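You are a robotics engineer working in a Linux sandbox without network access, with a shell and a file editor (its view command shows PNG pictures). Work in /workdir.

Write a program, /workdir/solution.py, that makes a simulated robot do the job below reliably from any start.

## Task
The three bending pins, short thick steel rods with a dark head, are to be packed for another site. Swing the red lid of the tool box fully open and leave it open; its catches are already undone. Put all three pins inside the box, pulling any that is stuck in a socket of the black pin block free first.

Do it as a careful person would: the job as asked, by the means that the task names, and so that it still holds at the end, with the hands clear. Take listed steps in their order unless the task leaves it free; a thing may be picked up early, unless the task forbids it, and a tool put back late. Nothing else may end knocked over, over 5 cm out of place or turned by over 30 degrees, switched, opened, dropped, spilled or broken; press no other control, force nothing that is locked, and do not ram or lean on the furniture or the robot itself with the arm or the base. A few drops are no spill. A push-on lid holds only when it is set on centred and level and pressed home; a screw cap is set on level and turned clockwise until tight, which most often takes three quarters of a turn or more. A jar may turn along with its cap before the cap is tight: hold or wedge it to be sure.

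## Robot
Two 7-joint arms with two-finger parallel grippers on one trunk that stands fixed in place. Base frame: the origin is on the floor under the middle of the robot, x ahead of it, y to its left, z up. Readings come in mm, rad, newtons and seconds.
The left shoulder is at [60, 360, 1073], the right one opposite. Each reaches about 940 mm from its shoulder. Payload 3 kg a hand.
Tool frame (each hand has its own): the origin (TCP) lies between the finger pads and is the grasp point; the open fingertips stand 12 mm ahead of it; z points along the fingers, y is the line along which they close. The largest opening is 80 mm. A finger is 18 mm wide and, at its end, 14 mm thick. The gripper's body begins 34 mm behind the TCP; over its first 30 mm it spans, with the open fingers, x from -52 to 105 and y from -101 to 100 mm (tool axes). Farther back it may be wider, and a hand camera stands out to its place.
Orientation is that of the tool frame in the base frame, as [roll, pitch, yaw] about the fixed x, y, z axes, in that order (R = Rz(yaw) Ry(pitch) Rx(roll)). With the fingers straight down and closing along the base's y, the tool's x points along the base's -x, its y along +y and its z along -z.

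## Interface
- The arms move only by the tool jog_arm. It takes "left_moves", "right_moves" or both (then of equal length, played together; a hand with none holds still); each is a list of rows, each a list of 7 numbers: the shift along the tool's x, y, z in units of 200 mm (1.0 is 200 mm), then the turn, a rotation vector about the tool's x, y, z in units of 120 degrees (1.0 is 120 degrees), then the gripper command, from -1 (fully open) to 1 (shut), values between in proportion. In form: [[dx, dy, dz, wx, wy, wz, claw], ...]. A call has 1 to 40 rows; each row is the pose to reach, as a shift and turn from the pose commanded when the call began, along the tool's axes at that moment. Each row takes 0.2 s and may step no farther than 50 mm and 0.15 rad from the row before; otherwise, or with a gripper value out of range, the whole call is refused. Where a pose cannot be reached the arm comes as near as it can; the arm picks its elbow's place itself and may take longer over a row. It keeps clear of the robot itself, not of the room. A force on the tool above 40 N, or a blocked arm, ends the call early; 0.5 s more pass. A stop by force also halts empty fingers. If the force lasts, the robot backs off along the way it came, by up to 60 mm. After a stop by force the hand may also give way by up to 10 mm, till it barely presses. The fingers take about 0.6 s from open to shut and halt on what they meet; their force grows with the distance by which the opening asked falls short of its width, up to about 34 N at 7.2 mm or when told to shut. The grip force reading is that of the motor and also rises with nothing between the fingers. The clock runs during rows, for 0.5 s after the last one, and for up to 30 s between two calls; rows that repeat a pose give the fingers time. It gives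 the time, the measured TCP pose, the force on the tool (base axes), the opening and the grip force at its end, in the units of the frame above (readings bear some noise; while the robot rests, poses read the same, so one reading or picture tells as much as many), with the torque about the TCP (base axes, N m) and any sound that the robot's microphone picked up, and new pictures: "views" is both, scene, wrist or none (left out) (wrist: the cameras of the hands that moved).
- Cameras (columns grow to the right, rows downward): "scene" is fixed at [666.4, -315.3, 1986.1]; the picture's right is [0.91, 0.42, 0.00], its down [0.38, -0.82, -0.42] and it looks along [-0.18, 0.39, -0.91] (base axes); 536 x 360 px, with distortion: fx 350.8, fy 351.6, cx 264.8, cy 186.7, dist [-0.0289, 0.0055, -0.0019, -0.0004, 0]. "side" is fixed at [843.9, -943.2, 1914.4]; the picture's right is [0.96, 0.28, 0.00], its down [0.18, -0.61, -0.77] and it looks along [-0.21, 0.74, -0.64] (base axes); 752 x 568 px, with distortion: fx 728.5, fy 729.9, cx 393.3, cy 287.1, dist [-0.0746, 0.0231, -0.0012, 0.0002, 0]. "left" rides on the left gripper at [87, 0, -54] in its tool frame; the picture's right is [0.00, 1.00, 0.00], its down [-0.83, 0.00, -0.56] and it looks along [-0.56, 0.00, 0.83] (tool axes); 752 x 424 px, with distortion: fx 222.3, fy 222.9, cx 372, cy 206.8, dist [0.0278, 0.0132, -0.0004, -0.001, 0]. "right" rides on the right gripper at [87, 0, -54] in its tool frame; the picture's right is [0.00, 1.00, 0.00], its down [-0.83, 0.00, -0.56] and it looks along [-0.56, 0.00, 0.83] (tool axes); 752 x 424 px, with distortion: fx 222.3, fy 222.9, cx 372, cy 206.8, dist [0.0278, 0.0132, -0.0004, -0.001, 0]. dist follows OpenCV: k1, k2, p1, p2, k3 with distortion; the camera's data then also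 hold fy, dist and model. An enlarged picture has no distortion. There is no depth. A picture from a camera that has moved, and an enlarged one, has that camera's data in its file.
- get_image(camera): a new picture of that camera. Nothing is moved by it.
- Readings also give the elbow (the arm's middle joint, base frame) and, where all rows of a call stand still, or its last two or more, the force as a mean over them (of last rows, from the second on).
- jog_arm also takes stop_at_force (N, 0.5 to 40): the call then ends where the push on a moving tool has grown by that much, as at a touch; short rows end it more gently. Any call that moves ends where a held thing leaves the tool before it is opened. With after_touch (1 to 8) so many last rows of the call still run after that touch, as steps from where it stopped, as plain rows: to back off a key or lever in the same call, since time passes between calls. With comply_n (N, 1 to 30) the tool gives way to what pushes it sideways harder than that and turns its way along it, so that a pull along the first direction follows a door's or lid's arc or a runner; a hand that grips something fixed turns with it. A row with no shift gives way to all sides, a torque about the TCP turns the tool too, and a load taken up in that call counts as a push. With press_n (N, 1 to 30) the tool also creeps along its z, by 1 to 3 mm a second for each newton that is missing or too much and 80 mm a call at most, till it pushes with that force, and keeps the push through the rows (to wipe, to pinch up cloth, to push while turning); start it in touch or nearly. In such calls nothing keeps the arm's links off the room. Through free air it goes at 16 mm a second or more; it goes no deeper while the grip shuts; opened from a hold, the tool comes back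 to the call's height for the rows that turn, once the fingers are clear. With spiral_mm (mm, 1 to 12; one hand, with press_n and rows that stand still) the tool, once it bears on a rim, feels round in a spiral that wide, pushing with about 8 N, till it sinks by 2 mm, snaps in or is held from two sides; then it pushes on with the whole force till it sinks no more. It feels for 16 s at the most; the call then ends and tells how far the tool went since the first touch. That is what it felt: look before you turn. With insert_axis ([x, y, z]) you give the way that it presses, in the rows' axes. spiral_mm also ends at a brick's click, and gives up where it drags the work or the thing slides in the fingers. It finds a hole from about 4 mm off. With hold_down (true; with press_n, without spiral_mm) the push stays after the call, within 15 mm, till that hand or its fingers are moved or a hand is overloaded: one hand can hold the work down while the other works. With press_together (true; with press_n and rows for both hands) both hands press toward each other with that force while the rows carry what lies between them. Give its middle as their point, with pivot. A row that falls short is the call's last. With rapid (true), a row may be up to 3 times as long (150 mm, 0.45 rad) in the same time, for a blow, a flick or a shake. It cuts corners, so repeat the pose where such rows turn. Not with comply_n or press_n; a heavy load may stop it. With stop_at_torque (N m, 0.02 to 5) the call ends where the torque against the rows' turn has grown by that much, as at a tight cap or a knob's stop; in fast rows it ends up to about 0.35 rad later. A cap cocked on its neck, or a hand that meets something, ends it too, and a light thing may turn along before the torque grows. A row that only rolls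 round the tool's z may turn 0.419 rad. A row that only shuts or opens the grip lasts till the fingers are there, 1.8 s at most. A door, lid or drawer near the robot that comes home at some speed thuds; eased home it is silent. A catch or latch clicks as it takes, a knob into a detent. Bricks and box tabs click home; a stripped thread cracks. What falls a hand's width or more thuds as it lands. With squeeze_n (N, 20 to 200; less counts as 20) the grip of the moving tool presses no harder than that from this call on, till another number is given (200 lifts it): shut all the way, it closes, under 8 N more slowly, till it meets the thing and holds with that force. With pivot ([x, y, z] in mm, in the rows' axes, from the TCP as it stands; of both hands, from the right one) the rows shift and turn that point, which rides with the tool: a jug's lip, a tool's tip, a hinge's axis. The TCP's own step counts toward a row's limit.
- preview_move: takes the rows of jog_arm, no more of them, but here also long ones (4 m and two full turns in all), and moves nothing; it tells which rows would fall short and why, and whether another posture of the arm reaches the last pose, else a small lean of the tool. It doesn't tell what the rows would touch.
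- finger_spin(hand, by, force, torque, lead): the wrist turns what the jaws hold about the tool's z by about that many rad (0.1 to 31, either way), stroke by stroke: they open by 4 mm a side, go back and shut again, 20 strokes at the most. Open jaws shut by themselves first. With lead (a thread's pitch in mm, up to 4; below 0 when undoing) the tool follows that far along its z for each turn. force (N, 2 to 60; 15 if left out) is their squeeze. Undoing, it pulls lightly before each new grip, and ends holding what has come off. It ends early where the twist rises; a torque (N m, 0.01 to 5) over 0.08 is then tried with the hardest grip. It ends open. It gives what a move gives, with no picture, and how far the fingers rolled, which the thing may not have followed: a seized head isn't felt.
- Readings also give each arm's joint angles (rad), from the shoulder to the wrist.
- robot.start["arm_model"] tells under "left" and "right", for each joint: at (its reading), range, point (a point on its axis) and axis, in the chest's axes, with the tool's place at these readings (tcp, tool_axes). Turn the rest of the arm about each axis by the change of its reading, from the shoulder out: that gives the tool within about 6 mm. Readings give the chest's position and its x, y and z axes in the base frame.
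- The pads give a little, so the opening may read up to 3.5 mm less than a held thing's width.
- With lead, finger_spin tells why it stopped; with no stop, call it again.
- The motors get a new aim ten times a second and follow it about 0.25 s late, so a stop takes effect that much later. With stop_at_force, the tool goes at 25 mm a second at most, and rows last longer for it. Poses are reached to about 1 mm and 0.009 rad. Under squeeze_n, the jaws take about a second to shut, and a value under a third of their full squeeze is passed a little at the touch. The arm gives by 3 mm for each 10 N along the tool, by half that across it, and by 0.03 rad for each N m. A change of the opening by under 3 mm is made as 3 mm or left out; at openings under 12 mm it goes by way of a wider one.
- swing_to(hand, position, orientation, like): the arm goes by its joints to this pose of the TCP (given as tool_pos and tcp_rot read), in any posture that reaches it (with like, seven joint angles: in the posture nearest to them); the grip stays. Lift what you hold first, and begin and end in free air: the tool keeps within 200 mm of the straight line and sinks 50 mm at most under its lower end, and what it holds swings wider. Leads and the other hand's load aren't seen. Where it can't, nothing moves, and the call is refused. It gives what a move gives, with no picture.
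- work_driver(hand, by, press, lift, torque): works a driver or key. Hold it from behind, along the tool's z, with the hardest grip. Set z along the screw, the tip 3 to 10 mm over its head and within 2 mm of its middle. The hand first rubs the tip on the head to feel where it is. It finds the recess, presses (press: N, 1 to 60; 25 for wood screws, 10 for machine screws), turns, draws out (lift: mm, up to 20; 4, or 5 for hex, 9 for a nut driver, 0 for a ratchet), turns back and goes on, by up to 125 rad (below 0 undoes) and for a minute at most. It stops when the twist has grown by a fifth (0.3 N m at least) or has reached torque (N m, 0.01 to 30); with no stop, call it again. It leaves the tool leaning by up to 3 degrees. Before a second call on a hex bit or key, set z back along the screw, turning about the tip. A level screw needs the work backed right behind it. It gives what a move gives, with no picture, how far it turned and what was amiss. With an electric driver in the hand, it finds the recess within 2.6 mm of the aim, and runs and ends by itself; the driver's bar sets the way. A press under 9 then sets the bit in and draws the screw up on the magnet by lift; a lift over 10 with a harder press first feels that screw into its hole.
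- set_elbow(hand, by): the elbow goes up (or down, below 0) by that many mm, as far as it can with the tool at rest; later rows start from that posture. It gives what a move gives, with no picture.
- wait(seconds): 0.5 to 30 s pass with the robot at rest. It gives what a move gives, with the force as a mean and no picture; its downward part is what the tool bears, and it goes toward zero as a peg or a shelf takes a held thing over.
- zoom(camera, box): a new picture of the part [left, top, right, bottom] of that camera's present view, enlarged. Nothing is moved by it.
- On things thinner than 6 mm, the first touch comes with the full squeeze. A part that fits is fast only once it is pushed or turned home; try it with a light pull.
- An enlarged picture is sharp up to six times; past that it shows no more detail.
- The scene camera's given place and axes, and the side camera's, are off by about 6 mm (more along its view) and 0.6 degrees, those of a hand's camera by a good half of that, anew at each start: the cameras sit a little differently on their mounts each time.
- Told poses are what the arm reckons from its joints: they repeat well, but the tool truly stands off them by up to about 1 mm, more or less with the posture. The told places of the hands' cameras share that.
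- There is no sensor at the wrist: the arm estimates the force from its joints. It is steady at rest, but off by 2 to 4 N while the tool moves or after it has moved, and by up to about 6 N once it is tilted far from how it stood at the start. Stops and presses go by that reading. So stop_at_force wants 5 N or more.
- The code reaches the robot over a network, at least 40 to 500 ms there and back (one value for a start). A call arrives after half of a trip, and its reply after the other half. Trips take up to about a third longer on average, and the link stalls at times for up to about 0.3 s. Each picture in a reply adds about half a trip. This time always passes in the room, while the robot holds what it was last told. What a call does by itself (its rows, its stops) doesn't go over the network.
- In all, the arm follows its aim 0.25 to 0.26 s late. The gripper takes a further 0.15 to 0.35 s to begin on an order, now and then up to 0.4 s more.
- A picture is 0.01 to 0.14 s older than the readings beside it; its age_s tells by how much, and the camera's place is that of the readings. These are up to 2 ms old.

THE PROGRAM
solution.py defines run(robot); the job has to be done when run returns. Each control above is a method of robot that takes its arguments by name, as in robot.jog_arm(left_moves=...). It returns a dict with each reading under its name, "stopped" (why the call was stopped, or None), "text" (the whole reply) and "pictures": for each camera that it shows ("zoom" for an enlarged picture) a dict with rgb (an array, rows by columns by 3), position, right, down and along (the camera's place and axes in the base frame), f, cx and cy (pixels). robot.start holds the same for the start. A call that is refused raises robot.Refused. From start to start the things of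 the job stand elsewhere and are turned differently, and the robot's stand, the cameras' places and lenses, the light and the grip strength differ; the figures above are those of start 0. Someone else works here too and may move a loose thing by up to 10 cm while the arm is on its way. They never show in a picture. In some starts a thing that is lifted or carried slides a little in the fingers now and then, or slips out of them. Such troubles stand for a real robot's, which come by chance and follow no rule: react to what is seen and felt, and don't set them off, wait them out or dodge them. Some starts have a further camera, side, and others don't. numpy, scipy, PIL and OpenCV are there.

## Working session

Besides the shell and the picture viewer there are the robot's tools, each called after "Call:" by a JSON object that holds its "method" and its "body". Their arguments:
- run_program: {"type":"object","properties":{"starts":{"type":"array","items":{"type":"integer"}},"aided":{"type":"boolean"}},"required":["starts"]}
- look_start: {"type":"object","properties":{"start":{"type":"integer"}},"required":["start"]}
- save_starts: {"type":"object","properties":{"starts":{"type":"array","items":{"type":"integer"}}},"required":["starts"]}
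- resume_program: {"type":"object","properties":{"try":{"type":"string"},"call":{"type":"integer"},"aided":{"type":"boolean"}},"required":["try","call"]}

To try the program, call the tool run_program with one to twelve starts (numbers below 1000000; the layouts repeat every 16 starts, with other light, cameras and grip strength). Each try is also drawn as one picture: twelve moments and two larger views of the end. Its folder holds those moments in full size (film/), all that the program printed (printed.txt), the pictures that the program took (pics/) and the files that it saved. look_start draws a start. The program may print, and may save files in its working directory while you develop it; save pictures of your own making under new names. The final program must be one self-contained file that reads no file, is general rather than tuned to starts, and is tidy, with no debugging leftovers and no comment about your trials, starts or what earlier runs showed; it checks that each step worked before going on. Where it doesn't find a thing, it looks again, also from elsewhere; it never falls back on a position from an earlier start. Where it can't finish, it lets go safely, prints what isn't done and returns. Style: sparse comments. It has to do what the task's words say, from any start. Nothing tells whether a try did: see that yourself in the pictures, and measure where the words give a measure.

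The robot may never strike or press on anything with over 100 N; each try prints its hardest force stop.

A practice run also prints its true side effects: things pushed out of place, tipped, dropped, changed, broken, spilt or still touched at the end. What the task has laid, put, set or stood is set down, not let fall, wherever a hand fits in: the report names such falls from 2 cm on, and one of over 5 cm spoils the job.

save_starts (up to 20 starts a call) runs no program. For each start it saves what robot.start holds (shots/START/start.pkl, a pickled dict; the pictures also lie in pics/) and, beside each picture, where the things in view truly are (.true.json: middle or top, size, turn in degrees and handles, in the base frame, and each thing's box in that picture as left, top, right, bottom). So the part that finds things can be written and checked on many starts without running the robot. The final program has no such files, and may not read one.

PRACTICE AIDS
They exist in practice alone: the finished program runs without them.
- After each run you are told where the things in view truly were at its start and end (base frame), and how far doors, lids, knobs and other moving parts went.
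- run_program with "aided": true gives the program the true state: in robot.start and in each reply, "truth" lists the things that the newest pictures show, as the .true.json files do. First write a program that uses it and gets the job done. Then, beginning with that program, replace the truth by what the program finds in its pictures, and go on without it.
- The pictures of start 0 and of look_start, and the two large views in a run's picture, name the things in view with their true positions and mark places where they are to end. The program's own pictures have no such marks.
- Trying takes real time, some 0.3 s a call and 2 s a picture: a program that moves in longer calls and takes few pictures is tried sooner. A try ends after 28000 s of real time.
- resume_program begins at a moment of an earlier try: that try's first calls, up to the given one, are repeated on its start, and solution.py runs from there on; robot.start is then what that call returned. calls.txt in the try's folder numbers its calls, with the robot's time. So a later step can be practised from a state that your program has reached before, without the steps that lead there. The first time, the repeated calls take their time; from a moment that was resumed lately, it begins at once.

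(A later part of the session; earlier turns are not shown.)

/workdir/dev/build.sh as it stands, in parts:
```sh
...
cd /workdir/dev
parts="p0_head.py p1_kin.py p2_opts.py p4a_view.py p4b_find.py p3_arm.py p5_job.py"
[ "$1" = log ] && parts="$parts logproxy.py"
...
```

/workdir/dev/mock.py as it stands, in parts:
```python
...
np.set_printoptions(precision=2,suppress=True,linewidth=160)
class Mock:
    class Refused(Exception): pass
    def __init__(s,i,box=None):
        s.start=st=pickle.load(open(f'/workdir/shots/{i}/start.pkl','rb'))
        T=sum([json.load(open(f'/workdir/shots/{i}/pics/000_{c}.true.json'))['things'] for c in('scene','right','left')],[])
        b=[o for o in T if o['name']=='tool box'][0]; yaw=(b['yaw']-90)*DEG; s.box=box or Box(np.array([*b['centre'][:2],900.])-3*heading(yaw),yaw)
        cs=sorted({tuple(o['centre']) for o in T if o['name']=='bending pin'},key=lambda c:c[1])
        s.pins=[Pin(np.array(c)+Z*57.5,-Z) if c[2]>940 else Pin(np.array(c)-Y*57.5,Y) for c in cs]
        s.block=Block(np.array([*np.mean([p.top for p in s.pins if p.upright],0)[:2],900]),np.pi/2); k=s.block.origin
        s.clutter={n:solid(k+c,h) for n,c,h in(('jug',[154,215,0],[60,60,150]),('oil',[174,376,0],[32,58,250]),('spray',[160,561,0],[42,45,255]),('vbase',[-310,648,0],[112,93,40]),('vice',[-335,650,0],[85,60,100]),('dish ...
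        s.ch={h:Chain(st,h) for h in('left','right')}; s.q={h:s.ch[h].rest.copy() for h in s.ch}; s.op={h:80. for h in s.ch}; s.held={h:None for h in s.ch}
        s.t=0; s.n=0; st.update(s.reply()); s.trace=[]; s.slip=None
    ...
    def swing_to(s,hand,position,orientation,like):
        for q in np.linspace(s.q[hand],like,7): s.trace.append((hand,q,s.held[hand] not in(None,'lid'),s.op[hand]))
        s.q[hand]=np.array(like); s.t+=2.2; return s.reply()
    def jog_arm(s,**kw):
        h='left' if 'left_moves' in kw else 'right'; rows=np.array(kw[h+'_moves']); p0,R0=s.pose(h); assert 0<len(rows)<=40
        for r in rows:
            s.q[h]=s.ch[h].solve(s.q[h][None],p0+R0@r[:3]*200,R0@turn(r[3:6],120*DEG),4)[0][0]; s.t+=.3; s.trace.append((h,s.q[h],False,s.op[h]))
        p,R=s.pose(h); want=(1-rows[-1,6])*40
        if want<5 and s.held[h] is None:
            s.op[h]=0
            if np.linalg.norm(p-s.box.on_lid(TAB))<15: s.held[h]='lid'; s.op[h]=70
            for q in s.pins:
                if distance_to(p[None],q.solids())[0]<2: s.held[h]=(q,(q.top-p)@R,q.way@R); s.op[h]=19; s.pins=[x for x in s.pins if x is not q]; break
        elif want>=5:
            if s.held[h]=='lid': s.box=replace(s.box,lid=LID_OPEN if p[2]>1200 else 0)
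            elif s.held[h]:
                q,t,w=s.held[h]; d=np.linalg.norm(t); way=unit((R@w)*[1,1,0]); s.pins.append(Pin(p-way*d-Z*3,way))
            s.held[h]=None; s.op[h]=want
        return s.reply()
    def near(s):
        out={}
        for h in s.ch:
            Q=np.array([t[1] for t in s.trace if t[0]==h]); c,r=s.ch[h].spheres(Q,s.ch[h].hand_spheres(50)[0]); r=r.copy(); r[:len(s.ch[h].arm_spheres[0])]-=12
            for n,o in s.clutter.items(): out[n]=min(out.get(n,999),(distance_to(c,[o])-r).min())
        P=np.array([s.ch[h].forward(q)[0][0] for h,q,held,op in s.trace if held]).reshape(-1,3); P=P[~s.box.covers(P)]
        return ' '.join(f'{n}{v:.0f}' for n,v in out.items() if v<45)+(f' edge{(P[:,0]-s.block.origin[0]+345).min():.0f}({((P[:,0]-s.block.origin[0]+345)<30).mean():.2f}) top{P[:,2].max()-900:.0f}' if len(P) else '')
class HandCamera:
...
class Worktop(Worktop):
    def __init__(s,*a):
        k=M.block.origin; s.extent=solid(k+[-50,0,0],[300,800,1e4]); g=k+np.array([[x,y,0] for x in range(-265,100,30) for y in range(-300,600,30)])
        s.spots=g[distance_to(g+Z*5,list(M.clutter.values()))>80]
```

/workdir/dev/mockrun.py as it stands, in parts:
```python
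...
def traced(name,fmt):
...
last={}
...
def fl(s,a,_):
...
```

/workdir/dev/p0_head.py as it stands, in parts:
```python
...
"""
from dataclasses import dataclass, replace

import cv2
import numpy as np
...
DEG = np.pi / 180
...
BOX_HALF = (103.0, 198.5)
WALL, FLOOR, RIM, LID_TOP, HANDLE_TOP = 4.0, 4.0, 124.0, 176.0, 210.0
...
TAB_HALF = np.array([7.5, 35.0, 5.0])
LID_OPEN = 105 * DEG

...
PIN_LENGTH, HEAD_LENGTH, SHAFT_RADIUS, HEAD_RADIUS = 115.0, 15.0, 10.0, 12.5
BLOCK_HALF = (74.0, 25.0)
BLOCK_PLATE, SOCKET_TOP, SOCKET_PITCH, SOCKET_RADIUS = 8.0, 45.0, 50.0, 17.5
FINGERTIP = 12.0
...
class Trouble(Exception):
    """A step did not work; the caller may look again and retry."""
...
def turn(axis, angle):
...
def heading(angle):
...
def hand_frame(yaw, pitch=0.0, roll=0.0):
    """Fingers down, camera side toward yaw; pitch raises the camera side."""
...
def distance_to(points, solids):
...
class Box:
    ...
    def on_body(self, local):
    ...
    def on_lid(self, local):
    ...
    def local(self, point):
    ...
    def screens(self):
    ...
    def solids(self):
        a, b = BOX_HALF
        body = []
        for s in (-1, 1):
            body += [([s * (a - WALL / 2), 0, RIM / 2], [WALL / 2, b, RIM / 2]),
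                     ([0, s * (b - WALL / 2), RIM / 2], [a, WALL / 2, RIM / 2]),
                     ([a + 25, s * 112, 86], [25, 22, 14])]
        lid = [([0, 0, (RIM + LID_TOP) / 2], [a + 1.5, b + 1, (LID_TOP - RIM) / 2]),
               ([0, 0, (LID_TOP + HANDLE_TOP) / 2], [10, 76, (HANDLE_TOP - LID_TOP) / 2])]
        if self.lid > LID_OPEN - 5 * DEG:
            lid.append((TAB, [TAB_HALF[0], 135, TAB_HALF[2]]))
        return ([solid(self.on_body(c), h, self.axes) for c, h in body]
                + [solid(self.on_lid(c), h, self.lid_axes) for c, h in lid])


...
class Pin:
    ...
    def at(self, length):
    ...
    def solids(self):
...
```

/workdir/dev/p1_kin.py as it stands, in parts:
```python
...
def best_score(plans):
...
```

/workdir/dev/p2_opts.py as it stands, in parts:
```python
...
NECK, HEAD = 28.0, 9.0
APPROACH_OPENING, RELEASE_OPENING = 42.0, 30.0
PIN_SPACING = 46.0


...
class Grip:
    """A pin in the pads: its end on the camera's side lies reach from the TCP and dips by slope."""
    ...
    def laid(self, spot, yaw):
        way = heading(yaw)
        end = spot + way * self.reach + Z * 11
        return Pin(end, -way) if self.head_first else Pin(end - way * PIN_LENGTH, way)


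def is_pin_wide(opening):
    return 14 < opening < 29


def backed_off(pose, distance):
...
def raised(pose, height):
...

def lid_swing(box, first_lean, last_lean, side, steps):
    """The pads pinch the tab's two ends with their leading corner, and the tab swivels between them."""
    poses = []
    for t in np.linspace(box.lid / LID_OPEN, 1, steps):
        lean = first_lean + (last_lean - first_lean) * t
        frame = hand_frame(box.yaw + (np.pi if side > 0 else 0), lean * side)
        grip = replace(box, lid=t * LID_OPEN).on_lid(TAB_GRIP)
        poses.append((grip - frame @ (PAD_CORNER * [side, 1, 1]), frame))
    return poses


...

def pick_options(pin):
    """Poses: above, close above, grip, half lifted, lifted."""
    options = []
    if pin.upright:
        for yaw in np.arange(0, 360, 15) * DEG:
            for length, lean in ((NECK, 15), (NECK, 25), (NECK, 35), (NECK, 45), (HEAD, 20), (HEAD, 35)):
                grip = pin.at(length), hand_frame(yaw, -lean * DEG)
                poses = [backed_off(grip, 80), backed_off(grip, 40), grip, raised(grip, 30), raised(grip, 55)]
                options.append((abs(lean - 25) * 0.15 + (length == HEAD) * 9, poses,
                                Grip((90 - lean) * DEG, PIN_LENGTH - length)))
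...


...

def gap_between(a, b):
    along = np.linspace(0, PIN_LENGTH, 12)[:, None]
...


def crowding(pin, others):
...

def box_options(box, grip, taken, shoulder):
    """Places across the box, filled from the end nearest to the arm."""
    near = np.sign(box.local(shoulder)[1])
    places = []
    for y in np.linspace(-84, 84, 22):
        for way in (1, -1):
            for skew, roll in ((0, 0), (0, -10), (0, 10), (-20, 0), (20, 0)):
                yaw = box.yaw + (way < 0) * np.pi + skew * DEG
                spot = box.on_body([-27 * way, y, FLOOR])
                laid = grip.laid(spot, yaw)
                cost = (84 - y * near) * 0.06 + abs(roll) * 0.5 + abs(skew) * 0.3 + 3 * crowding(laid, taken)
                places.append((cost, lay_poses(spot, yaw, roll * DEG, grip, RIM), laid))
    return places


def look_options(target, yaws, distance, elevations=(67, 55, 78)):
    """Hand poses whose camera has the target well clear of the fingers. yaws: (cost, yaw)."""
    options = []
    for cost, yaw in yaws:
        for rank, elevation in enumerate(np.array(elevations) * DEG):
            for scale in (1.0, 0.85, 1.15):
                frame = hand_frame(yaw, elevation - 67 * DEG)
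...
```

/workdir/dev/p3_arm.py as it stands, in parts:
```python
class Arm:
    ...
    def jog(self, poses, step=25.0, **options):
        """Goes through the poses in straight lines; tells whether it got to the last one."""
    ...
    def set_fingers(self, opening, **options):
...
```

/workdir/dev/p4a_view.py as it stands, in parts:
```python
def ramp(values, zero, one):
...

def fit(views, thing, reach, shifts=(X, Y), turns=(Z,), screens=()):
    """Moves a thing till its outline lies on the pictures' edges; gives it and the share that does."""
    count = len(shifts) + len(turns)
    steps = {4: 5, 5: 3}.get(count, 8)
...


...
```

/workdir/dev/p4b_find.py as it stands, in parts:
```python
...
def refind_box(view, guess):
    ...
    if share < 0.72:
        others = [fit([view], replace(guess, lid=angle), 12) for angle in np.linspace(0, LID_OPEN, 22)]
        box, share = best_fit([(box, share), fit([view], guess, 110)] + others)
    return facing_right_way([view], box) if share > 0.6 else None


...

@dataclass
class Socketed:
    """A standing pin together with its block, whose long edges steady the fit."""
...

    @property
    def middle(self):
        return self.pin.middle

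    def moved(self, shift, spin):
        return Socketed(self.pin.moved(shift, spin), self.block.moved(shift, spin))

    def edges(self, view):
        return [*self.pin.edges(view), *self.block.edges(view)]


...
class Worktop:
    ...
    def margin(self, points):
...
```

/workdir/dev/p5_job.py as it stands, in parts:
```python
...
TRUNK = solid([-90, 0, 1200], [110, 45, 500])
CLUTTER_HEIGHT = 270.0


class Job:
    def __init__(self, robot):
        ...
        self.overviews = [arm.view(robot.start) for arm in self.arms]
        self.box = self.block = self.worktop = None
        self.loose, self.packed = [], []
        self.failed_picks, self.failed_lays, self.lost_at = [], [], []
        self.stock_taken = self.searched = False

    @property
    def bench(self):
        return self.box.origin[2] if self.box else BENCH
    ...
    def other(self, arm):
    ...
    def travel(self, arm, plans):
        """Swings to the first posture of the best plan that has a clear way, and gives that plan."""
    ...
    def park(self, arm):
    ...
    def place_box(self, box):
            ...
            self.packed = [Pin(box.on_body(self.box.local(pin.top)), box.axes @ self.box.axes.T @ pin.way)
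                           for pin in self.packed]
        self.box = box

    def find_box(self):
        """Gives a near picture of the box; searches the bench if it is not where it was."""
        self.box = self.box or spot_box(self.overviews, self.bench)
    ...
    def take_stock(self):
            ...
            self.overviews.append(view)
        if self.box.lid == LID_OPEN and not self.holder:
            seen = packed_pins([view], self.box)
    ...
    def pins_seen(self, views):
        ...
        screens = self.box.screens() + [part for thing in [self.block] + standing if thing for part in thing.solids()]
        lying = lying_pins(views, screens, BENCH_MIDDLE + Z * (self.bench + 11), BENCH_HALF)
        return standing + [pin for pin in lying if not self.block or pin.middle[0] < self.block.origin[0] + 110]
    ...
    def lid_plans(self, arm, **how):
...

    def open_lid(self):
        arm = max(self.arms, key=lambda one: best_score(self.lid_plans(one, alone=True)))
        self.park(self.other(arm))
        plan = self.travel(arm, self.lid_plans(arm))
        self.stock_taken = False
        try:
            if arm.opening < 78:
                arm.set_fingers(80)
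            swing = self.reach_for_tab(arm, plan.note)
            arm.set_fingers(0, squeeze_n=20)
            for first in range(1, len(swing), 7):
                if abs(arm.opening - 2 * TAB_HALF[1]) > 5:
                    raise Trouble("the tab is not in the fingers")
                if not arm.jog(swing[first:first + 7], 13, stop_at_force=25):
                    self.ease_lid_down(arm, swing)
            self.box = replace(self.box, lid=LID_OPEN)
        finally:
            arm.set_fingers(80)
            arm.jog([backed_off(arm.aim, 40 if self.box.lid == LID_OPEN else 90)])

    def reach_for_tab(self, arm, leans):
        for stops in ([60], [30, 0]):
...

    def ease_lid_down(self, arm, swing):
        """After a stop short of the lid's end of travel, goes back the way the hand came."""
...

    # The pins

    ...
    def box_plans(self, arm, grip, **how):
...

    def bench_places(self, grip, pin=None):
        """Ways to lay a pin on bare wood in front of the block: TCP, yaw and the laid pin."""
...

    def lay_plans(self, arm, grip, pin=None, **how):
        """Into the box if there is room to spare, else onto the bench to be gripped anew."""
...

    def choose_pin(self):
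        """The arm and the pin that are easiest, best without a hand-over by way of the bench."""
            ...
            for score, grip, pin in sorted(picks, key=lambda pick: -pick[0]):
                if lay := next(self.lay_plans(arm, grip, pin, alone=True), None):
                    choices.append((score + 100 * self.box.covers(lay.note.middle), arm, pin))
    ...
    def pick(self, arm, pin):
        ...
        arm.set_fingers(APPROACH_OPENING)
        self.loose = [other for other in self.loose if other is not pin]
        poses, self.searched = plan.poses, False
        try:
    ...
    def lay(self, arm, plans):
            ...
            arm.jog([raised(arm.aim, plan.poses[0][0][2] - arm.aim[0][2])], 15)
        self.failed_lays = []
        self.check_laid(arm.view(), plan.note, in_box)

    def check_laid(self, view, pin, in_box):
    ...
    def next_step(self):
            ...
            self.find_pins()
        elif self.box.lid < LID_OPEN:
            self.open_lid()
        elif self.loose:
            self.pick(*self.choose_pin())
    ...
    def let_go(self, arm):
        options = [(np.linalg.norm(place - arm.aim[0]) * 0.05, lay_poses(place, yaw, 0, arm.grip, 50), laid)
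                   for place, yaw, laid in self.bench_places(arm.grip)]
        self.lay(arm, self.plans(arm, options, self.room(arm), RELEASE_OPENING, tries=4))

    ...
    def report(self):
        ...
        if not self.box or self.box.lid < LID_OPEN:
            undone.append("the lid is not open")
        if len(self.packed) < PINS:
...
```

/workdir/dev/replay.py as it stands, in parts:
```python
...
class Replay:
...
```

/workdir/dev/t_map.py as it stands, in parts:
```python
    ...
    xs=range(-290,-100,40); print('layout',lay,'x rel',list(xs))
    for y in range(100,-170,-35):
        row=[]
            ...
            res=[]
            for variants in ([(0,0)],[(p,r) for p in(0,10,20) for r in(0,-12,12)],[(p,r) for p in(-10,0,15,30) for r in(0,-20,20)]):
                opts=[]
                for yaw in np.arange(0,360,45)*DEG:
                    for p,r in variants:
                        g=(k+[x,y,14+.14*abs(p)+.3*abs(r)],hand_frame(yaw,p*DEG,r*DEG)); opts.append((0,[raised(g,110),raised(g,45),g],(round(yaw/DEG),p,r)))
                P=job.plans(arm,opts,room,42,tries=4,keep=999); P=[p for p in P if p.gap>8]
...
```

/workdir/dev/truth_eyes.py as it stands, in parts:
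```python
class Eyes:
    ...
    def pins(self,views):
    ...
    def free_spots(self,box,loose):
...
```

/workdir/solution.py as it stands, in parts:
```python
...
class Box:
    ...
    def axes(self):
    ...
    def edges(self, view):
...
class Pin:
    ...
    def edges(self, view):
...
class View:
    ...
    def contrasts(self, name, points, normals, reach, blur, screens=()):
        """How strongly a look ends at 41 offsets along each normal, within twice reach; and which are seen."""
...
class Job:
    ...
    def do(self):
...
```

View /workdir/view/m_c.png

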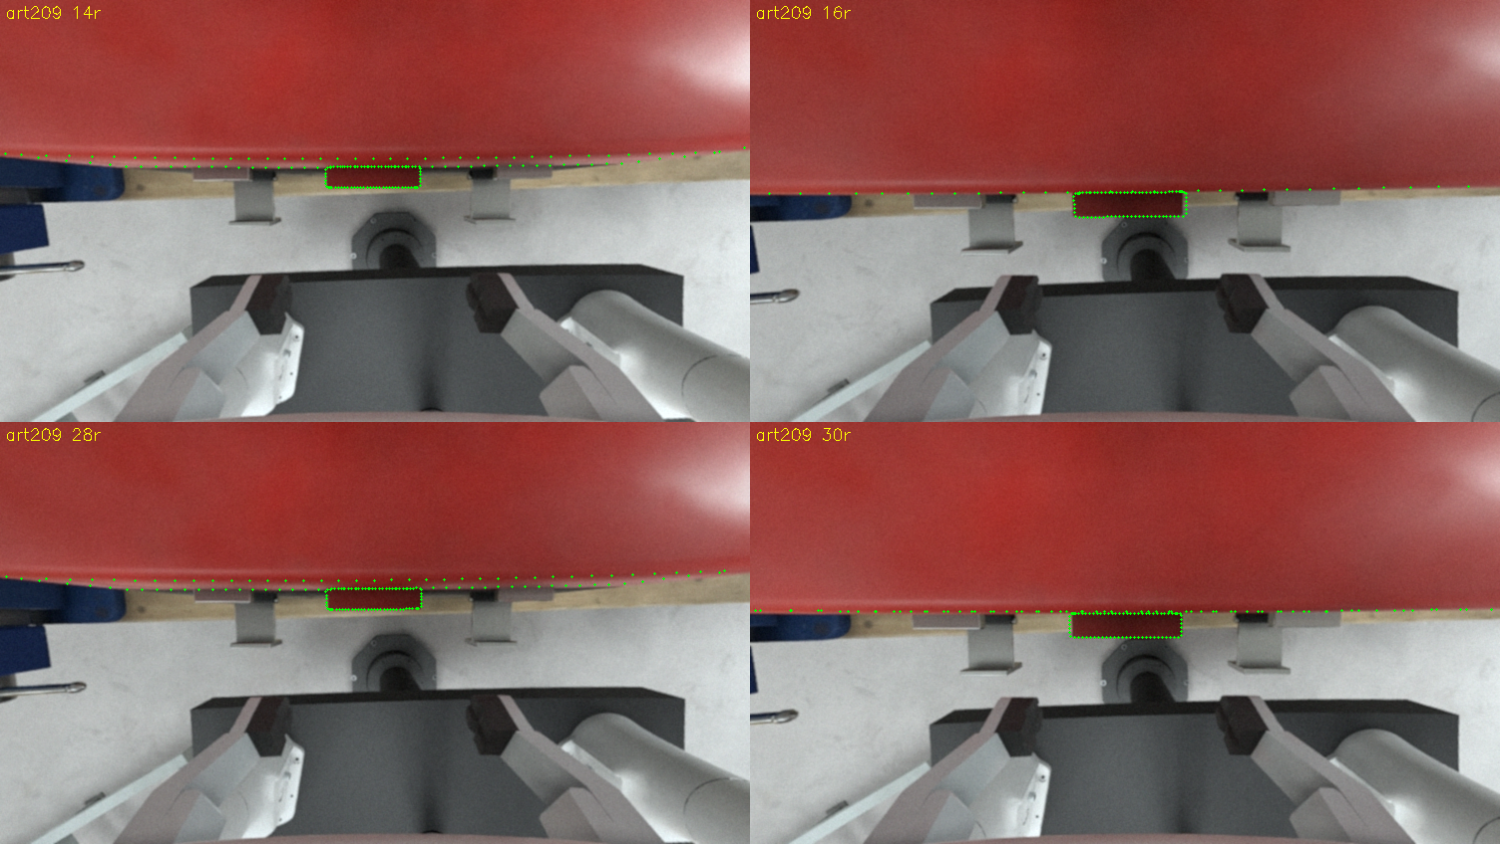

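```bash
cd /workdir/dev; cat > t_r2.py <<'E'
from replay import *
import replay as rp
src=open('/workdir/runs/009_start209/solution.py').read()
import types
m=types.ModuleType('sol'); sys.modules['sol']=m; G=m.__dict__; exec(src,G)
R=Replay('009_start209',31); job=G['Job'](R); f=G['fit']; keep=[]
def fit(views,thing,reach,*a,**k):
    r=f(views,thing,reach,*a,**k)
    if isinstance(thing,G['Box']) and R.i>0: print(R.i,reach,thing.origin,'->',r[0].origin,round(r[0].yaw,3),round(r[1],2)); keep.append((R.i,views,thing))
    return r
G['fit']=fit
try: job.do()
except Halt: pass
for i,views,thing in keep:
    if i in(16,30):
        v=views[0]
        for name,(p,n) in thing.edges(v):
            c,seen=v.contrasts(name,p,n,12,1.2); side=np.abs(n@thing.axes[:,1])>.8
            print(i,len(p),seen.sum(),'side pts',(side&seen).sum(), c[side&seen].argmax(1)-20 if (side&seen).any() else '',c[side&seen].max(1) if (side&seen).any() else '')
E
python3 t_r2.py
```

```text
5 30 [475.1  109.69 900.  ] -> [474.53 110.44 900.  ] 3.119 0.88
14 12 [474.53 110.44 900.  ] -> [477.94 112.62 900.  ] 3.119 0.78
16 12 [477.94 112.62 900.  ] -> [476.86 101.03 900.  ] 3.119 0.55
Trouble: the tab is not where it was
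23 30 [477.94 112.62 900.  ] -> [474.94 110.93 900.  ] 3.119 0.87
28 12 [474.94 110.93 900.  ] -> [477.27 112.17 900.  ] 3.119 0.77
30 12 [477.27 112.17 900.  ] -> [476.85 113.4  900.  ] 3.119 0.68
16 118 30 side pts 0  
16 118 31 side pts 0  
16 75 75 side pts 11 [ 0  0 -1  0  0  0 -2 -2 -2 -2 -2] [0.39 0.87 0.9  0.88 0.89 0.9  0.91 0.91 0.91 0.91 0.88]
30 128 42 side pts 0  
30 118 31 side pts 0  
30 75 75 side pts 11 [-1 -1 -1 -1 -1 -1 -1 -1 -1 -1 -1] [0.89 0.91 0.91 0.91 0.91 0.91 0.89 0.9  0.9  0.88 0.91]
```

```bash
cd /workdir/dev; python3 - <<'E'
s=open('t_map.py').read()
s=s.replace("for variants in ([(0,0)],[(p,r) for p in(0,10,20) for r in(0,-12,12)],[(p,r) for p in(-10,0,15,30) for r in(0,-20,20)]):","for variants in ([(p,0) for p in (0,15,30)],[(p,0) for p in(-12,0,15,30,45)],[(p,r) for p in(-12,0,15,30,45) for r in(0,-8,8)]):")
s=s.replace("np.arange(0,360,45)","np.arange(0,360,30)").replace("14+.14*abs(p)+.3*abs(r)","14+min(2,.14*abs(p))+.4*abs(r)").replace("opts.append((0,","opts.append((abs(p)*.15+abs(r)*.6,").replace("range(100,-170,-35)","range(65,-170,-35)")
open('t_map.py','w').write(s)
E
python3 t_map.py 3 > /tmp/a.txt & python3 t_map.py 6 > /tmp/b.txt; wait; cat /tmp/a.txt /tmp/b.txt
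```

```text
layout 3 x rel [-290, -250, -210, -170, -130]
   65 001(120,45,-8)    001(90,45,8)      000               000               000              
   30 014(120,30,8)     002(120,30,-8)    001(60,30,8)      001(60,45,-8)     001(60,30,0)     
   -5 115(120,30,0)     214(120,15,0)     104(240,-12,-8)   112(60,30,0)      111(60,30,0)     
  -40 437(60,30,0)      137(60,30,0)      239(180,0,0)      215(180,-12,0)    001(30,30,0)     
  -75 2410(210,-12,0)    589(180,0,0)      539(30,15,0)      226(330,15,0)     112(30,30,0)     
 -110 8911(210,0,0)      8911(120,0,0)      6711(180,-12,0)    228(330,15,0)     112(0,30,0)      
 -145 7711(210,0,0)      81012(180,-12,0)    3610(150,-12,0)    124(330,30,0)     011(330,30,0)    
layout 6 x rel [-290, -250, -210, -170, -130]
   65 123(90,30,0)      015(30,15,8)      004(240,-12,0)    011(240,-12,0)    000              
   30 2610(150,15,0)     3410(120,15,0)     477(210,0,0)      236(60,15,0)      124(30,15,0)     
   -5 4711(210,0,0)      9812(180,0,0)      61011(180,0,0)      7911(150,-12,0)    238(330,15,0)    
  -40 7911(180,0,0)      6812(150,0,0)      81010(150,0,0)      3610(150,-12,0)    124(0,30,0)      
  -75 81011(120,0,0)      8912(180,-12,0)    2711(150,-12,0)    128(150,-12,0)    213(0,30,-8)     
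 -110 8911(150,-12,0)    4811(120,-12,0)    3412(330,30,0)     113(330,30,0)     101(0,45,-8)     
 -145 0512(150,-12,0)    2410(330,30,0)     114(0,30,0)       111(330,30,0)     001(330,45,8)    
```

```bash
cd /workdir/dev; python3 - <<'E'
import re
def sub(f,a,b,n=1):
    s=open(f).read(); assert s.count(a)>=1,(f,a); open(f,'w').write(s.replace(a,b) if n==0 else s.replace(a,b,n))
# own axes
sub('p4a_view.py','''def fit(views, thing, reach, shifts=(X, Y), turns=(Z,), screens=()):
    """Moves a thing till its outline lies on the pictures' edges; gives it and the share that does."""
''','''def fit(views, thing, reach, shifts=None, turns=(Z,), screens=()):
    """Moves a thing till its outline lies on the pictures' edges; gives it and the share that does."""
    shifts = turn(Z, thing.yaw).T[:2] if shifts is None else shifts
''')
sub('p0_head.py','''    @property
    def upright(self):
''','''    @property
    def yaw(self):
        return np.arctan2(self.way[1], self.way[0])

    @property
    def upright(self):
''')
sub('p4b_find.py','''        return self.pin.middle

''','''        return self.pin.middle

    @property
    def yaw(self):
        return self.block.yaw

''')
# options
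sub('p2_opts.py','''def lid_swing(''','''def tip_drop(frame, opening):
    """How far under the TCP the lowest corner of the fingertips is."""
    return np.abs(frame[2]) @ [9, opening / 2 + 14, FINGERTIP]


def lid_swing(''')
s=open('p2_opts.py').read()
a=s.index('def pick_options'); b=s.index('def gap_between')
s=s[:a]+'''def wall_options(box, shift):
    """Poses that take the front wall by its rim and slide the box: above, grip, shifted, above."""
    options = []
    for y in (0, -40, 40):
        for side in (1, -1):
            for pitch in (0, 15, -15, 30):
                frame = hand_frame(box.yaw + side * np.pi / 2, pitch * DEG)
                grip = box.on_body([BOX_HALF[0] - WALL / 2, y, RIM - 12]), frame
                end = grip[0] + shift, frame
                options.append((abs(y) * 0.1 + abs(pitch) * 0.1, [raised(grip, 60), grip, end, raised(end, 60)], None))
    return options


def standing_options(pin):
    options = []
    for yaw in np.arange(0, 360, 15) * DEG:
        for length, lean in ((NECK, 15), (NECK, 25), (NECK, 35), (NECK, 45), (HEAD, 20), (HEAD, 35)):
            grip = pin.at(length), hand_frame(yaw, -lean * DEG)
            poses = [backed_off(grip, 80), backed_off(grip, 40), grip, raised(grip, 30), raised(grip, 55)]
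            options.append((abs(lean - 25) * 0.15 + (length == HEAD) * 9, poses,
                            Grip((90 - lean) * DEG, PIN_LENGTH - length)))
    return options


def lying_option(pin, head_first, pitch, roll, reach):
    frame = hand_frame(pin.yaw + np.pi * head_first, pitch * DEG, roll * DEG)
    height = tip_drop(frame, APPROACH_OPENING) + 2 - LYING_HEIGHT
    grip = pin.at(reach if head_first else PIN_LENGTH - reach) + Z * height, frame
    poses = [raised(grip, 110), raised(grip, 45), grip, raised(grip, 20), raised(grip, 50)]
    return abs(pitch) * 0.15 + abs(roll) * 0.7 + abs(reach - 60) * 0.15, poses, Grip(pitch * DEG, reach, head_first)


def pick_options(pin):
    """Poses: above, close above, grip, half lifted, lifted."""
    if pin.upright:
        return standing_options(pin)
    return [lying_option(pin, *how) for how in product((False, True), PITCHES, (0, -8, 8), (60, 45, 75, 90, 28))]


def lay_poses(spot, yaw, roll, grip, height):
    """Lowers a held pin from over height till it lies level with the TCP over spot.

    A steep pin is set down on its end and swivels in the pads as the hand sinks.
    """
    if grip.slope < 20 * DEG:
        frame = hand_frame(yaw, max(grip.slope, 0), roll)
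        end = spot + Z * (tip_drop(frame, RELEASE_OPENING) + 2.5), frame
        return [raised(end, h) for h in (height + 45, *np.linspace(height * 0.8, 20, 4), 10, 0)]
    first = min(grip.slope, 48 * DEG)
    poses = []
    for t in np.linspace(0, 1, 5):
        dip, frame = first * (1 - t), hand_frame(yaw, (grip.slope - first) * (1 - t), roll)
        rise = max(grip.reach * np.sin(dip) + SHAFT_RADIUS * np.cos(dip), tip_drop(frame, RELEASE_OPENING) + 2.5)
        poses.append((spot + heading(yaw) * grip.reach * (1 - np.cos(dip)) * 0.5 + Z * rise, frame))
    return [raised(poses[0], height + 35), raised(poses[0], height / 2 + 10)] + poses


'''+s[b:]
s=s.replace('PIN_SPACING = 46.0','PIN_SPACING = 46.0\nPITCHES = (0, 15, -12, 30)').replace("way * self.reach + Z * 11","way * self.reach + Z * LYING_HEIGHT")
open('p2_opts.py','w').write(s)
sub('p0_head.py','BLOCK_HALF = (74','LYING_HEIGHT = 11.0\nBLOCK_HALF = (74')
sub('p0_head.py','from dataclasses import dataclass, replace\n','from dataclasses import dataclass, replace\nfrom itertools import product\n')
sub('p5_job.py','(self.bench + 11)','(self.bench + LYING_HEIGHT)')
# relay
s=open('p5_job.py').read()
a=s.index('    def bench_places'); b=s.index('    def lay_plans')
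s=s[:a]+'''    def free_spots(self, pin=None):
        """Bare wood in front of the block, with no thing near but this pin."""
        others = [other for other in self.loose + self.failed_lays if other is not pin]
        taken = self.box.screens() + [part for thing in others + [self.block] if thing for part in thing.solids()]
        spots = self.worktop.spots[distance_to(self.worktop.spots + Z * 20, taken) > 75]
        return spots[spots[:, 0] < (self.block.origin[0] - 40 if self.block else np.inf)]

    def rate_handovers(self):
        """How well the arm that best reaches into the box could take a pin at each spot and yaw."""
        packer = max(self.arms, key=lambda arm: best_score(self.box_plans(arm, LEVEL_GRIP, alone=True)))
        options = []
        for spot, yaw, pitch in product(self.worktop.spots, YAWS, PITCHES):
            if spot[1] < self.box.origin[1] + 400:
                cost, poses, _ = lying_option(LEVEL_GRIP.laid(spot, yaw), False, pitch, 0, LEVEL_GRIP.reach)
                options.append((cost, poses[:3], (*spot[:2], yaw)))
        room = self.room(packer, without=self.loose, alone=True)
        plans = self.plans(packer, options, room, APPROACH_OPENING, tries=3, keep=None)
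        return {plan.note: plan.score for plan in plans[::-1]}

    def relay_plans(self, arm, grip, pin=None):
        """Places on the bench from which the pin can be taken to the box."""
        self.handovers = self.handovers or self.rate_handovers()
        options = []
        for spot, yaw in product(self.free_spots(pin), YAWS):
            score = max(self.handovers.get((*spot[:2], way), -np.inf) for way in (yaw, yaw + 180))
            cost = 8 * ramp(self.worktop.margin(spot), 200, 80) - score
            if np.isfinite(cost):
                options.append(bench_option(cost, spot, yaw, grip))
        options = sorted(options, key=lambda option: option[0])[:150]
        return self.plans(arm, options, self.room(arm, without=[pin], alone=True), RELEASE_OPENING, tries=6)

'''+s[b:]
open('p5_job.py','w').write(s)
E
grep -n "without\|bench_places" p5_job.py
```

```text
30:    def room(self, arm, box=None, without=None, alone=False):
32:        things = [box or self.box, self.block] + [pin for pin in self.loose if pin is not without]
227:        return self.plans(arm, pick_options(pin), self.room(arm, without=pin, **how), APPROACH_OPENING)
248:        room = self.room(packer, without=self.loose, alone=True)
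262:        return self.plans(arm, options, self.room(arm, without=[pin], alone=True), RELEASE_OPENING, tries=6)
272:        """The arm and the pin that are easiest, best without a hand-over by way of the bench."""
388:                   for place, yaw, laid in self.bench_places(arm.grip)]
```

```bash
cd /workdir/dev; python3 - <<'E'
def sub(f,a,b,n=1):
    s=open(f).read(); assert s.count(a)>=1,(f,a); open(f,'w').write(s.replace(a,b) if n==0 else s.replace(a,b,n))
sub('p0_head.py','@dataclass\nclass Pin:','@dataclass(eq=False)\nclass Pin:')
sub('p2_opts.py','(60, 45, 75, 90, 28)','(64, 76, 55, 90, 30)')
sub('p2_opts.py','abs(reach - 60) * 0.15, poses','((reach - 64) / 9) ** 2, poses')
sub('p2_opts.py','''    return abs(pitch) * 0.15 + abs(roll) * 0.7 + ((reach - 64) / 9) ** 2, poses, Grip(pitch * DEG, reach, head_first)
''','''    cost = abs(pitch) * 0.15 + abs(roll) * 0.7 + ((reach - 64) / 9) ** 2
    return cost, poses, Grip(pitch * DEG, reach, head_first)
''')
sub('p2_opts.py','''    return [lying_option(pin, *how) for how in product((False, True), PITCHES, (0, -8, 8), (64, 76, 55, 90, 30))]
''','''    ways = product((False, True), PITCHES, (0, -8, 8), (64, 76, 55, 90, 30))
    return [lying_option(pin, *way) for way in ways]
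''')
sub('p2_opts.py','PITCHES = (0, 15, -12, 30)','PITCHES, YAWS = (0, 15, -12, 30), range(0, 360, 30)')
sub('p2_opts.py','''def is_pin_wide''','''LEVEL_GRIP = Grip(0.0, 64.0)


def is_pin_wide''')
s=open('p2_opts.py').read()
a=s.index('def box_options'); b=s.index('def look_options')
s=s[:a]+'''def box_options(box, grip, taken, shoulder):
    """Places across the box, filled from the end nearest to the arm."""
    near = np.sign(box.local(shoulder)[1])
    options = []
    for y, way, (skew, roll) in product(np.linspace(-84, 84, 22), (1, -1),
                                        ((0, 0), (0, -10), (0, 10), (-20, 0), (20, 0))):
        yaw = box.yaw + (way < 0) * np.pi + skew * DEG
        spot = box.on_body([-27 * way, y, FLOOR])
        laid = grip.laid(spot, yaw)
        if max(abs(box.local(laid.at(end))[0]) for end in (0, PIN_LENGTH)) < BOX_HALF[0] - WALL - 10:
            cost = (84 - y * near) * 0.06 + abs(roll) * 0.5 + abs(skew) * 0.3 + 3 * crowding(laid, taken)
            options.append((cost, lay_poses(spot, yaw, roll * DEG, grip, RIM), laid))
    return options


def bench_option(cost, middle, yaw, grip):
    spot = middle - heading(yaw) * (grip.reach - PIN_LENGTH / 2)
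    return cost, lay_poses(spot, yaw, 0, grip, 50), grip.laid(spot, yaw)


'''+s[b:]
open('p2_opts.py','w').write(s)

s=open('p5_job.py').read()
a=s.index('    def free_spots'); b=s.index('    def choose_pin')
s=s[:a]+'''    def free_spots(self, pins):
        """Bare wood in front of the block, away from the box and from these pins."""
        taken = self.box.screens() + [part for thing in pins + [self.block] if thing for part in thing.solids()]
        spots = self.worktop.spots[distance_to(self.worktop.spots + Z * 20, taken) > 75]
        return spots[spots[:, 0] < (self.block.origin[0] - 40 if self.block else np.inf)]

    def rate_handovers(self):
        """How well the arm that best reaches into the box could take a pin at each spot and yaw."""
        packer = max(self.arms, key=lambda arm: best_score(self.box_plans(arm, LEVEL_GRIP, alone=True)))
        options = []
        for spot, yaw in product(self.free_spots([]), YAWS):
            pin = bench_option(0, spot, yaw * DEG, LEVEL_GRIP)[2]
            for pitch in PITCHES:
                cost, poses, _ = lying_option(pin, False, pitch, 0, LEVEL_GRIP.reach)
                options.append((cost, poses[:3], (*spot[:2], yaw % 180)))
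        room = self.room(packer, without=self.loose, alone=True)
        plans = self.plans(packer, options, room, APPROACH_OPENING, tries=4, keep=None)
        return {plan.note: plan.score for plan in plans[::-1]}

    def relay_plans(self, arm, grip, without):
        """Places on the bench from which the pin can be taken to the box."""
        self.handovers = self.handovers or self.rate_handovers()
        others = [pin for pin in self.loose + self.failed_lays if pin not in without]
        options = [bench_option(8 * ramp(self.worktop.margin(spot), 200, 80) - score, spot, yaw * DEG, grip)
                   for spot, yaw in product(self.free_spots(others), YAWS)
                   if (score := self.handovers.get((*spot[:2], yaw % 180))) is not None]
        options = sorted(options, key=lambda option: option[0])[:200]
        return self.plans(arm, options, self.room(arm, without=without, alone=True), RELEASE_OPENING, tries=6)

    def lay_plans(self, arm, grip, without=(), **how):
        """Into the box if there is room to spare, else onto the bench to be gripped anew."""
        lays = self.box_plans(arm, grip, **how)
        yield from (plan for plan in lays if self.relays > 1 or plan.gap > 7 and crowding(plan.note, self.packed) < 5)
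        yield from self.relay_plans(arm, grip, without)
        yield from lays

'''+s[b:]
s=s.replace("def room(self, arm, box=None, without=None, alone=False)","def room(self, arm, box=None, without=(), alone=False)").replace("for pin in self.loose if pin is not without]","for pin in self.loose if pin not in without]")
s=s.replace("self.room(arm, without=pin, **how)","self.room(arm, without=[pin], **how)").replace("self.lay_plans(arm, grip, pin, alone=True)","self.lay_plans(arm, grip, [pin], alone=True)")
s=s.replace("        self.loose = [other for other in self.loose if other is not pin]\n","        self.loose.remove(pin)\n")
s=s.replace('''        options = [(np.linalg.norm(place - arm.aim[0]) * 0.05, lay_poses(place, yaw, 0, arm.grip, 50), laid)
                   for place, yaw, laid in self.bench_places(arm.grip)]
''','''        options = [bench_option(np.linalg.norm(spot - arm.aim[0]) * 0.05, spot, yaw * DEG, arm.grip)
                   for spot, yaw in product(self.free_spots(self.loose + self.failed_lays), YAWS)]
''')
s=s.replace('''        self.failed_lays = []
        self.check_laid(''','''        self.failed_lays, self.relays = [], 0 if in_box else self.relays + 1
        self.check_laid(''')
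s=s.replace('''        self.box = self.block = self.worktop = None
''','''        self.box = self.block = self.worktop = self.handovers = self.box_home = None
''')
s=s.replace('''        self.stock_taken = self.searched = False

    @property
    def bench''','''        self.stock_taken = self.searched = self.box_shifted = False
        self.swings = self.relays = 0

    @property
    def bench''')
s=s.replace('''                           for pin in self.packed]
        self.box = box
''','''                           for pin in self.packed]
            if np.linalg.norm(box.origin - self.box.origin) > 15:
                self.handovers = None
        self.box = box
''')
s=s.replace("if self.box.lid == LID_OPEN and not self.holder:","if self.box.lid > LID_UPRIGHT and not self.holder:")
a=s.index('    def open_lid'); b=s.index('    def reach_for_tab')
s=s[:a]+'''    def open_lid(self):
        arm = max(self.arms, key=lambda one: best_score(self.lid_plans(one, alone=True)))
        self.park(self.other(arm))
        plan = self.travel(arm, self.lid_plans(arm))
        self.stock_taken = False
        if self.box.lid < LID_UPRIGHT:
            self.box_home = self.box.origin
        try:
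            if arm.opening < 78:
                arm.set_fingers(80)
            swing = self.reach_for_tab(arm, plan.note)
            arm.set_fingers(0, squeeze_n=20)
            self.swing_lid(arm, swing)
            self.box = replace(self.box, lid=LID_OPEN)
            self.swings += 1
        finally:
            arm.set_fingers(80)
            arm.jog([backed_off(arm.aim, 40 if self.box.lid == LID_OPEN else 90)])

'''+s[b:]
a=s.index('    def ease_lid_down'); b=s.index('    # The pins')
s=s[:a]+'''    def swing_lid(self, arm, swing):
        """If the hand is stopped before the lid stands upright, it eases the lid back."""
        for first in range(1, len(swing), 7):
            if abs(arm.opening - 2 * TAB_HALF[1]) > 5:
                raise Trouble("the tab is not in the fingers")
            if not arm.jog(swing[first:first + 7], 13, stop_at_force=18):
                reached = np.argmin([np.linalg.norm(place - arm.aim[0]) for place, _ in swing])
                if np.interp(reached, [0, len(swing) - 1], [self.box.lid, LID_OPEN]) > LID_UPRIGHT:
                    return
                arm.jog(swing[reached::-1], 13, stop_at_force=18)
                raise Trouble("the lid did not follow")

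    def make_room_for_lid(self):
        """The lid rests on something behind the box, so the box is slid forward a little."""
        options = wall_options(self.box, self.box_home + heading(self.box.yaw) * BOX_SHIFT - self.box.origin)

        def plans(arm, **how):
            return self.plans(arm, options, self.room(arm, **how), APPROACH_OPENING, with_fingers=False)

        arm = max(self.arms, key=lambda one: best_score(plans(one, alone=True)))
        self.park(self.other(arm))
        poses = self.travel(arm, plans(arm)).poses
        arm.set_fingers(APPROACH_OPENING)
        self.stock_taken = False
        try:
            if not arm.jog(poses[1:2], 10, stop_at_force=10):
                raise Trouble("the hand met something on its way to the box's wall")
            arm.set_fingers(0, squeeze_n=200)
            if not 0.5 < arm.opening < 12:
                raise Trouble("the fingers missed the box's wall")
            self.box_shifted = True
            arm.jog(poses[2:3], 5, stop_at_force=35)
            self.box = self.box.moved((arm.aim[0] - poses[1][0]) * [1, 1, 0], np.zeros(3))
        finally:
            arm.set_fingers(APPROACH_OPENING)
            arm.jog([raised(arm.aim, 60)])

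'''+s[b:]
s=s.replace('''        elif self.box.lid < LID_OPEN:
            self.open_lid()
''','''        elif LID_UPRIGHT < self.box.lid < LID_OPEN and self.swings and not self.box_shifted:
            self.make_room_for_lid()
        elif self.box.lid < (LID_OPEN if self.swings < 2 else LID_UPRIGHT):
            self.open_lid()
''')
s=s.replace('"the lid is not open"','"the lid is not fully open"')
s=s.replace("CLUTTER_HEIGHT = 270.0","CLUTTER_HEIGHT = 270.0\nBOX_SHIFT = 28.0")
s=s.replace("        if self.box.lid < LID_UPRIGHT:\n            self.box_home","        if not self.swings:\n            self.box_home")
open('p5_job.py','w').write(s)
sub('p0_head.py','LID_OPEN = 105 * DEG','LID_UPRIGHT, LID_OPEN = 83 * DEG, 105 * DEG')
sub('p4b_find.py','''        others = [fit([view], replace(guess, lid=angle), 12) for angle in np.linspace(0, LID_OPEN, 22)]
''','''        angles = [*np.arange(0, 96, 5) * DEG, LID_OPEN]
        others = [fit([view], replace(guess, lid=angle), 12) for angle in angles]
''')
sub('p0_head.py','if self.lid > LID_OPEN - 5 * DEG:','if self.lid == LID_OPEN:')
# mock
s=open('mock.py').read()
s=s.replace("('vice',[-335,650,0],[85,60,100])","('vice',[-320,640,0],[100,45,112]),('jaws',[-343,640,0],[35,76,124])")
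s=s.replace("""            for q in s.pins:
                if distance_to""","""            if abs(s.box.local(p)[0]-101)<5 and abs(s.box.local(p)[2]-112)<5: s.held[h]='wall'; s.op[h]=3; s.p0=p
            for q in s.pins:
                if distance_to""")
s=s.replace("if s.held[h]=='lid': s.box=replace(s.box,lid=LID_OPEN if p[2]>1200 else 0)","""if s.held[h]=='lid':
                s.box=replace(s.box,lid=LID_OPEN if p[2]>1200 else 0)
                if distance_to(s.box.on_lid(np.array([[-104,y,176] for y in range(-190,191,10)])),[s.clutter['jaws']]).min()<0: s.box=Box(s.box.origin+[-12,8,0],s.box.yaw,91*DEG)
            elif s.held[h]=='wall': s.box=s.box.moved(p-s.p0,np.zeros(3))""")
s=s.replace("s.held[hand] not in(None,'lid')","s.held[hand] not in(None,'lid','wall')")
s=s.replace("""            for n,o in s.clutter.items(): out[n]=min(out.get(n,999),(distance_to(c,[o])-r).min())""","""            tags=[t[4] for t in s.trace if t[0]==h]
            for n,o in s.clutter.items(): d=(distance_to(c,[o])-r).min(1); out[n]=min(out.get(n,(999,'')),(d.min(),tags[d.argmin()]))""")
s=s.replace("f'{n}{v:.0f}' for n,v in out.items() if v<45","f'{n}{v:.0f}@{t}' for n,(v,t) in out.items() if v<30").replace("for h,q,held,op in s.trace if held","for h,q,held,op,_ in s.trace if held")
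s=s.replace(",s.op[hand]))",",s.op[hand],tag()))").replace("False,s.op[h]))","False,s.op[h],tag()))")
s=s.replace("class Mock:","""def tag():
    f=sys._getframe(); n=[]
    while f: n.append(f.f_code.co_name); f=f.f_back
    return (n[n.index('next_step')-1] if 'next_step' in n else 'end')+('~' if 'travel' in n else '')
class Mock:""")
s=s.replace("for x in range(-265,100,30) for y in range(-300,600,30)","for x in range(-258,100,30) for y in range(-290,600,30)")
open('mock.py','w').write(s)
s=open('mockrun.py').read()
s=s.replace("def fl(","traced('make_room_for_lid',lambda s,a,r:f\"shift{last['a']}g{last['p'].gap:.0f}\")\ndef fl(")
open('mockrun.py','w').write(s)
E
python3 mockrun.py 7 3 6 0 1 2 4 5 > /tmp/a.txt 2>&1 & python3 mockrun.py 8 9 10 11 12 13 14 15 > /tmp/b.txt 2>&1; wait; cat /tmp/a.txt /tmp/b.txt
```

```text
7 3 235s cpu19 lidl[30  0  1]g14 shiftlg14 lidl[30  0  1]g14 |l(65,87)g14 box(-76)g10 |r(65,87)g14 box(-10)g12 |r(0,64)g14 box(30)g14 # dish12@g edge167(0.00) top230
3 3 326s cpu32 lidl[30 30  1]g14 |l(-12,64)g14 box(76)g12 |r(65,87)g14 relay(550,-240)g14 |l(-12,64)g14 box(20)g12 |r(65,87)g14 relay(550,-240)g14 |r(0,64)g14 relay(550,-240)g14 |l(15,64)g14 relay(700,450)g14 |l(0,64)g14 box(-28)g12 # dish9@g edge86(0.00) top421
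6 3 316s cpu32 lidl[30 15  1]g14 |l(30,64)g13 box(78)g14 |r(65,87)g14 relay(550,-200)g14 |l(0,55)g14 box(12)g12 |r(65,87)g14 relay(610,-200)g14 |r(0,64)g14 relay(610,-200)g14 |l(-12,55)g14 box(-52)g12 #  edge98(0.00) top406
0 3 200s cpu13 lidr[40 60 -1]g14 |r(0,64)g14 box(-76)g12 |r(65,87)g14 box(-20)g10 |r(70,106)g5 box(28)g9 # dish12@g edge167(0.00) top267
1 3 183s cpu18 lidr[30 30  1]g14 |r(0,64)g14 box(76)g12 |r(65,87)g14 box(28)g10 |r(45,87)g6 box(-38)g8 # dish12@g stand19@g~ edge121(0.00) top382
2 3 194s cpu21 lidr[30 45  1]g14 |r(0,64)g14 box(68)g12 |r(65,87)g14 box(20)g10 |r(65,87)g14 box(-28)g10 # dish12@g edge59(0.00) top373
4 3 190s cpu20 lidl[22  0  1]g14 |r(65,87)g14 box(-84)g8 |r(65,87)g14 box(-36)g10 |r(0,64)g14 box(12)g12 # dish12@g edge167(0.00) top239
5 3 189s cpu19 lidl[30  0  1]g14 |l(65,87)g14 box(-76)g10 |r(65,87)g14 box(-12)g10 |r(0,64)g14 box(44)g12 # dish19@g edge167(0.00) top233
8 3 257s cpu26 lidl[40  0 -1]g14 |r(65,87)g14 box(68)g10 |l(-12,55)g14 box(20)g12 |r(65,87)g14 relay(580,-180)g14 |r(0,64)g14 relay(580,-180)g14 |r(0,64)g14 box(-4)g12 # vice10@g edge90(0.00) top435
9 3 176s cpu21 lidl[30 15  1]g14 |r(65,87)g14 box(76)g10 |r(65,87)g14 box(28)g10 |r(0,64)g14 box(-20)g12 # dish12@g edge167(0.00) top288
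10 3 196s cpu21 lidl[40  0 -1]g14 |r(65,87)g14 box(66)g12 |l(-12,55)g14 box(-4)g12 |l(45,87)g10 box(-70)g8 # vice-2@g jaws18@g edge103(0.00) top480
11 3 180s cpu19 lidr[30 30  1]g14 |r(0,64)g14 box(76)g12 |r(65,87)g14 box(28)g10 |r(55,87)g14 box(-20)g11 # dish12@g edge136(0.00) top326
12 3 176s cpu23 lidl[22 15  1]g14 |l(65,87)g14 box(76)g10 |l(55,87)g14 box(28)g11 |l(-12,55)g14 box(-36)g12 #  edge167(0.00) top245
13 3 259s cpu25 lidl[30 45  1]g14 |r(0,64)g14 box(76)g12 |r(65,87)g14 relay(540,-240)g14 |r(0,64)g14 box(28)g12 |r(55,87)g14 relay(540,-240)g14 |r(0,64)g14 box(-20)g12 # dish9@g edge94(0.00) top444
14 3 204s cpu27 lidl[30 30  1]g14 |l(55,87)g14 box(76)g11 |l(55,87)g14 box(28)g11 |l(-12,64)g14 box(-28)g12 # vice29@g edge106(0.00) top438
15 3 180s cpu21 lidr[30 30  1]g14 |r(65,87)g14 box(76)g10 |r(0,64)g14 box(20)g12 |r(55,87)g14 box(-28)g11 # dish12@g edge90(0.00) top337
```

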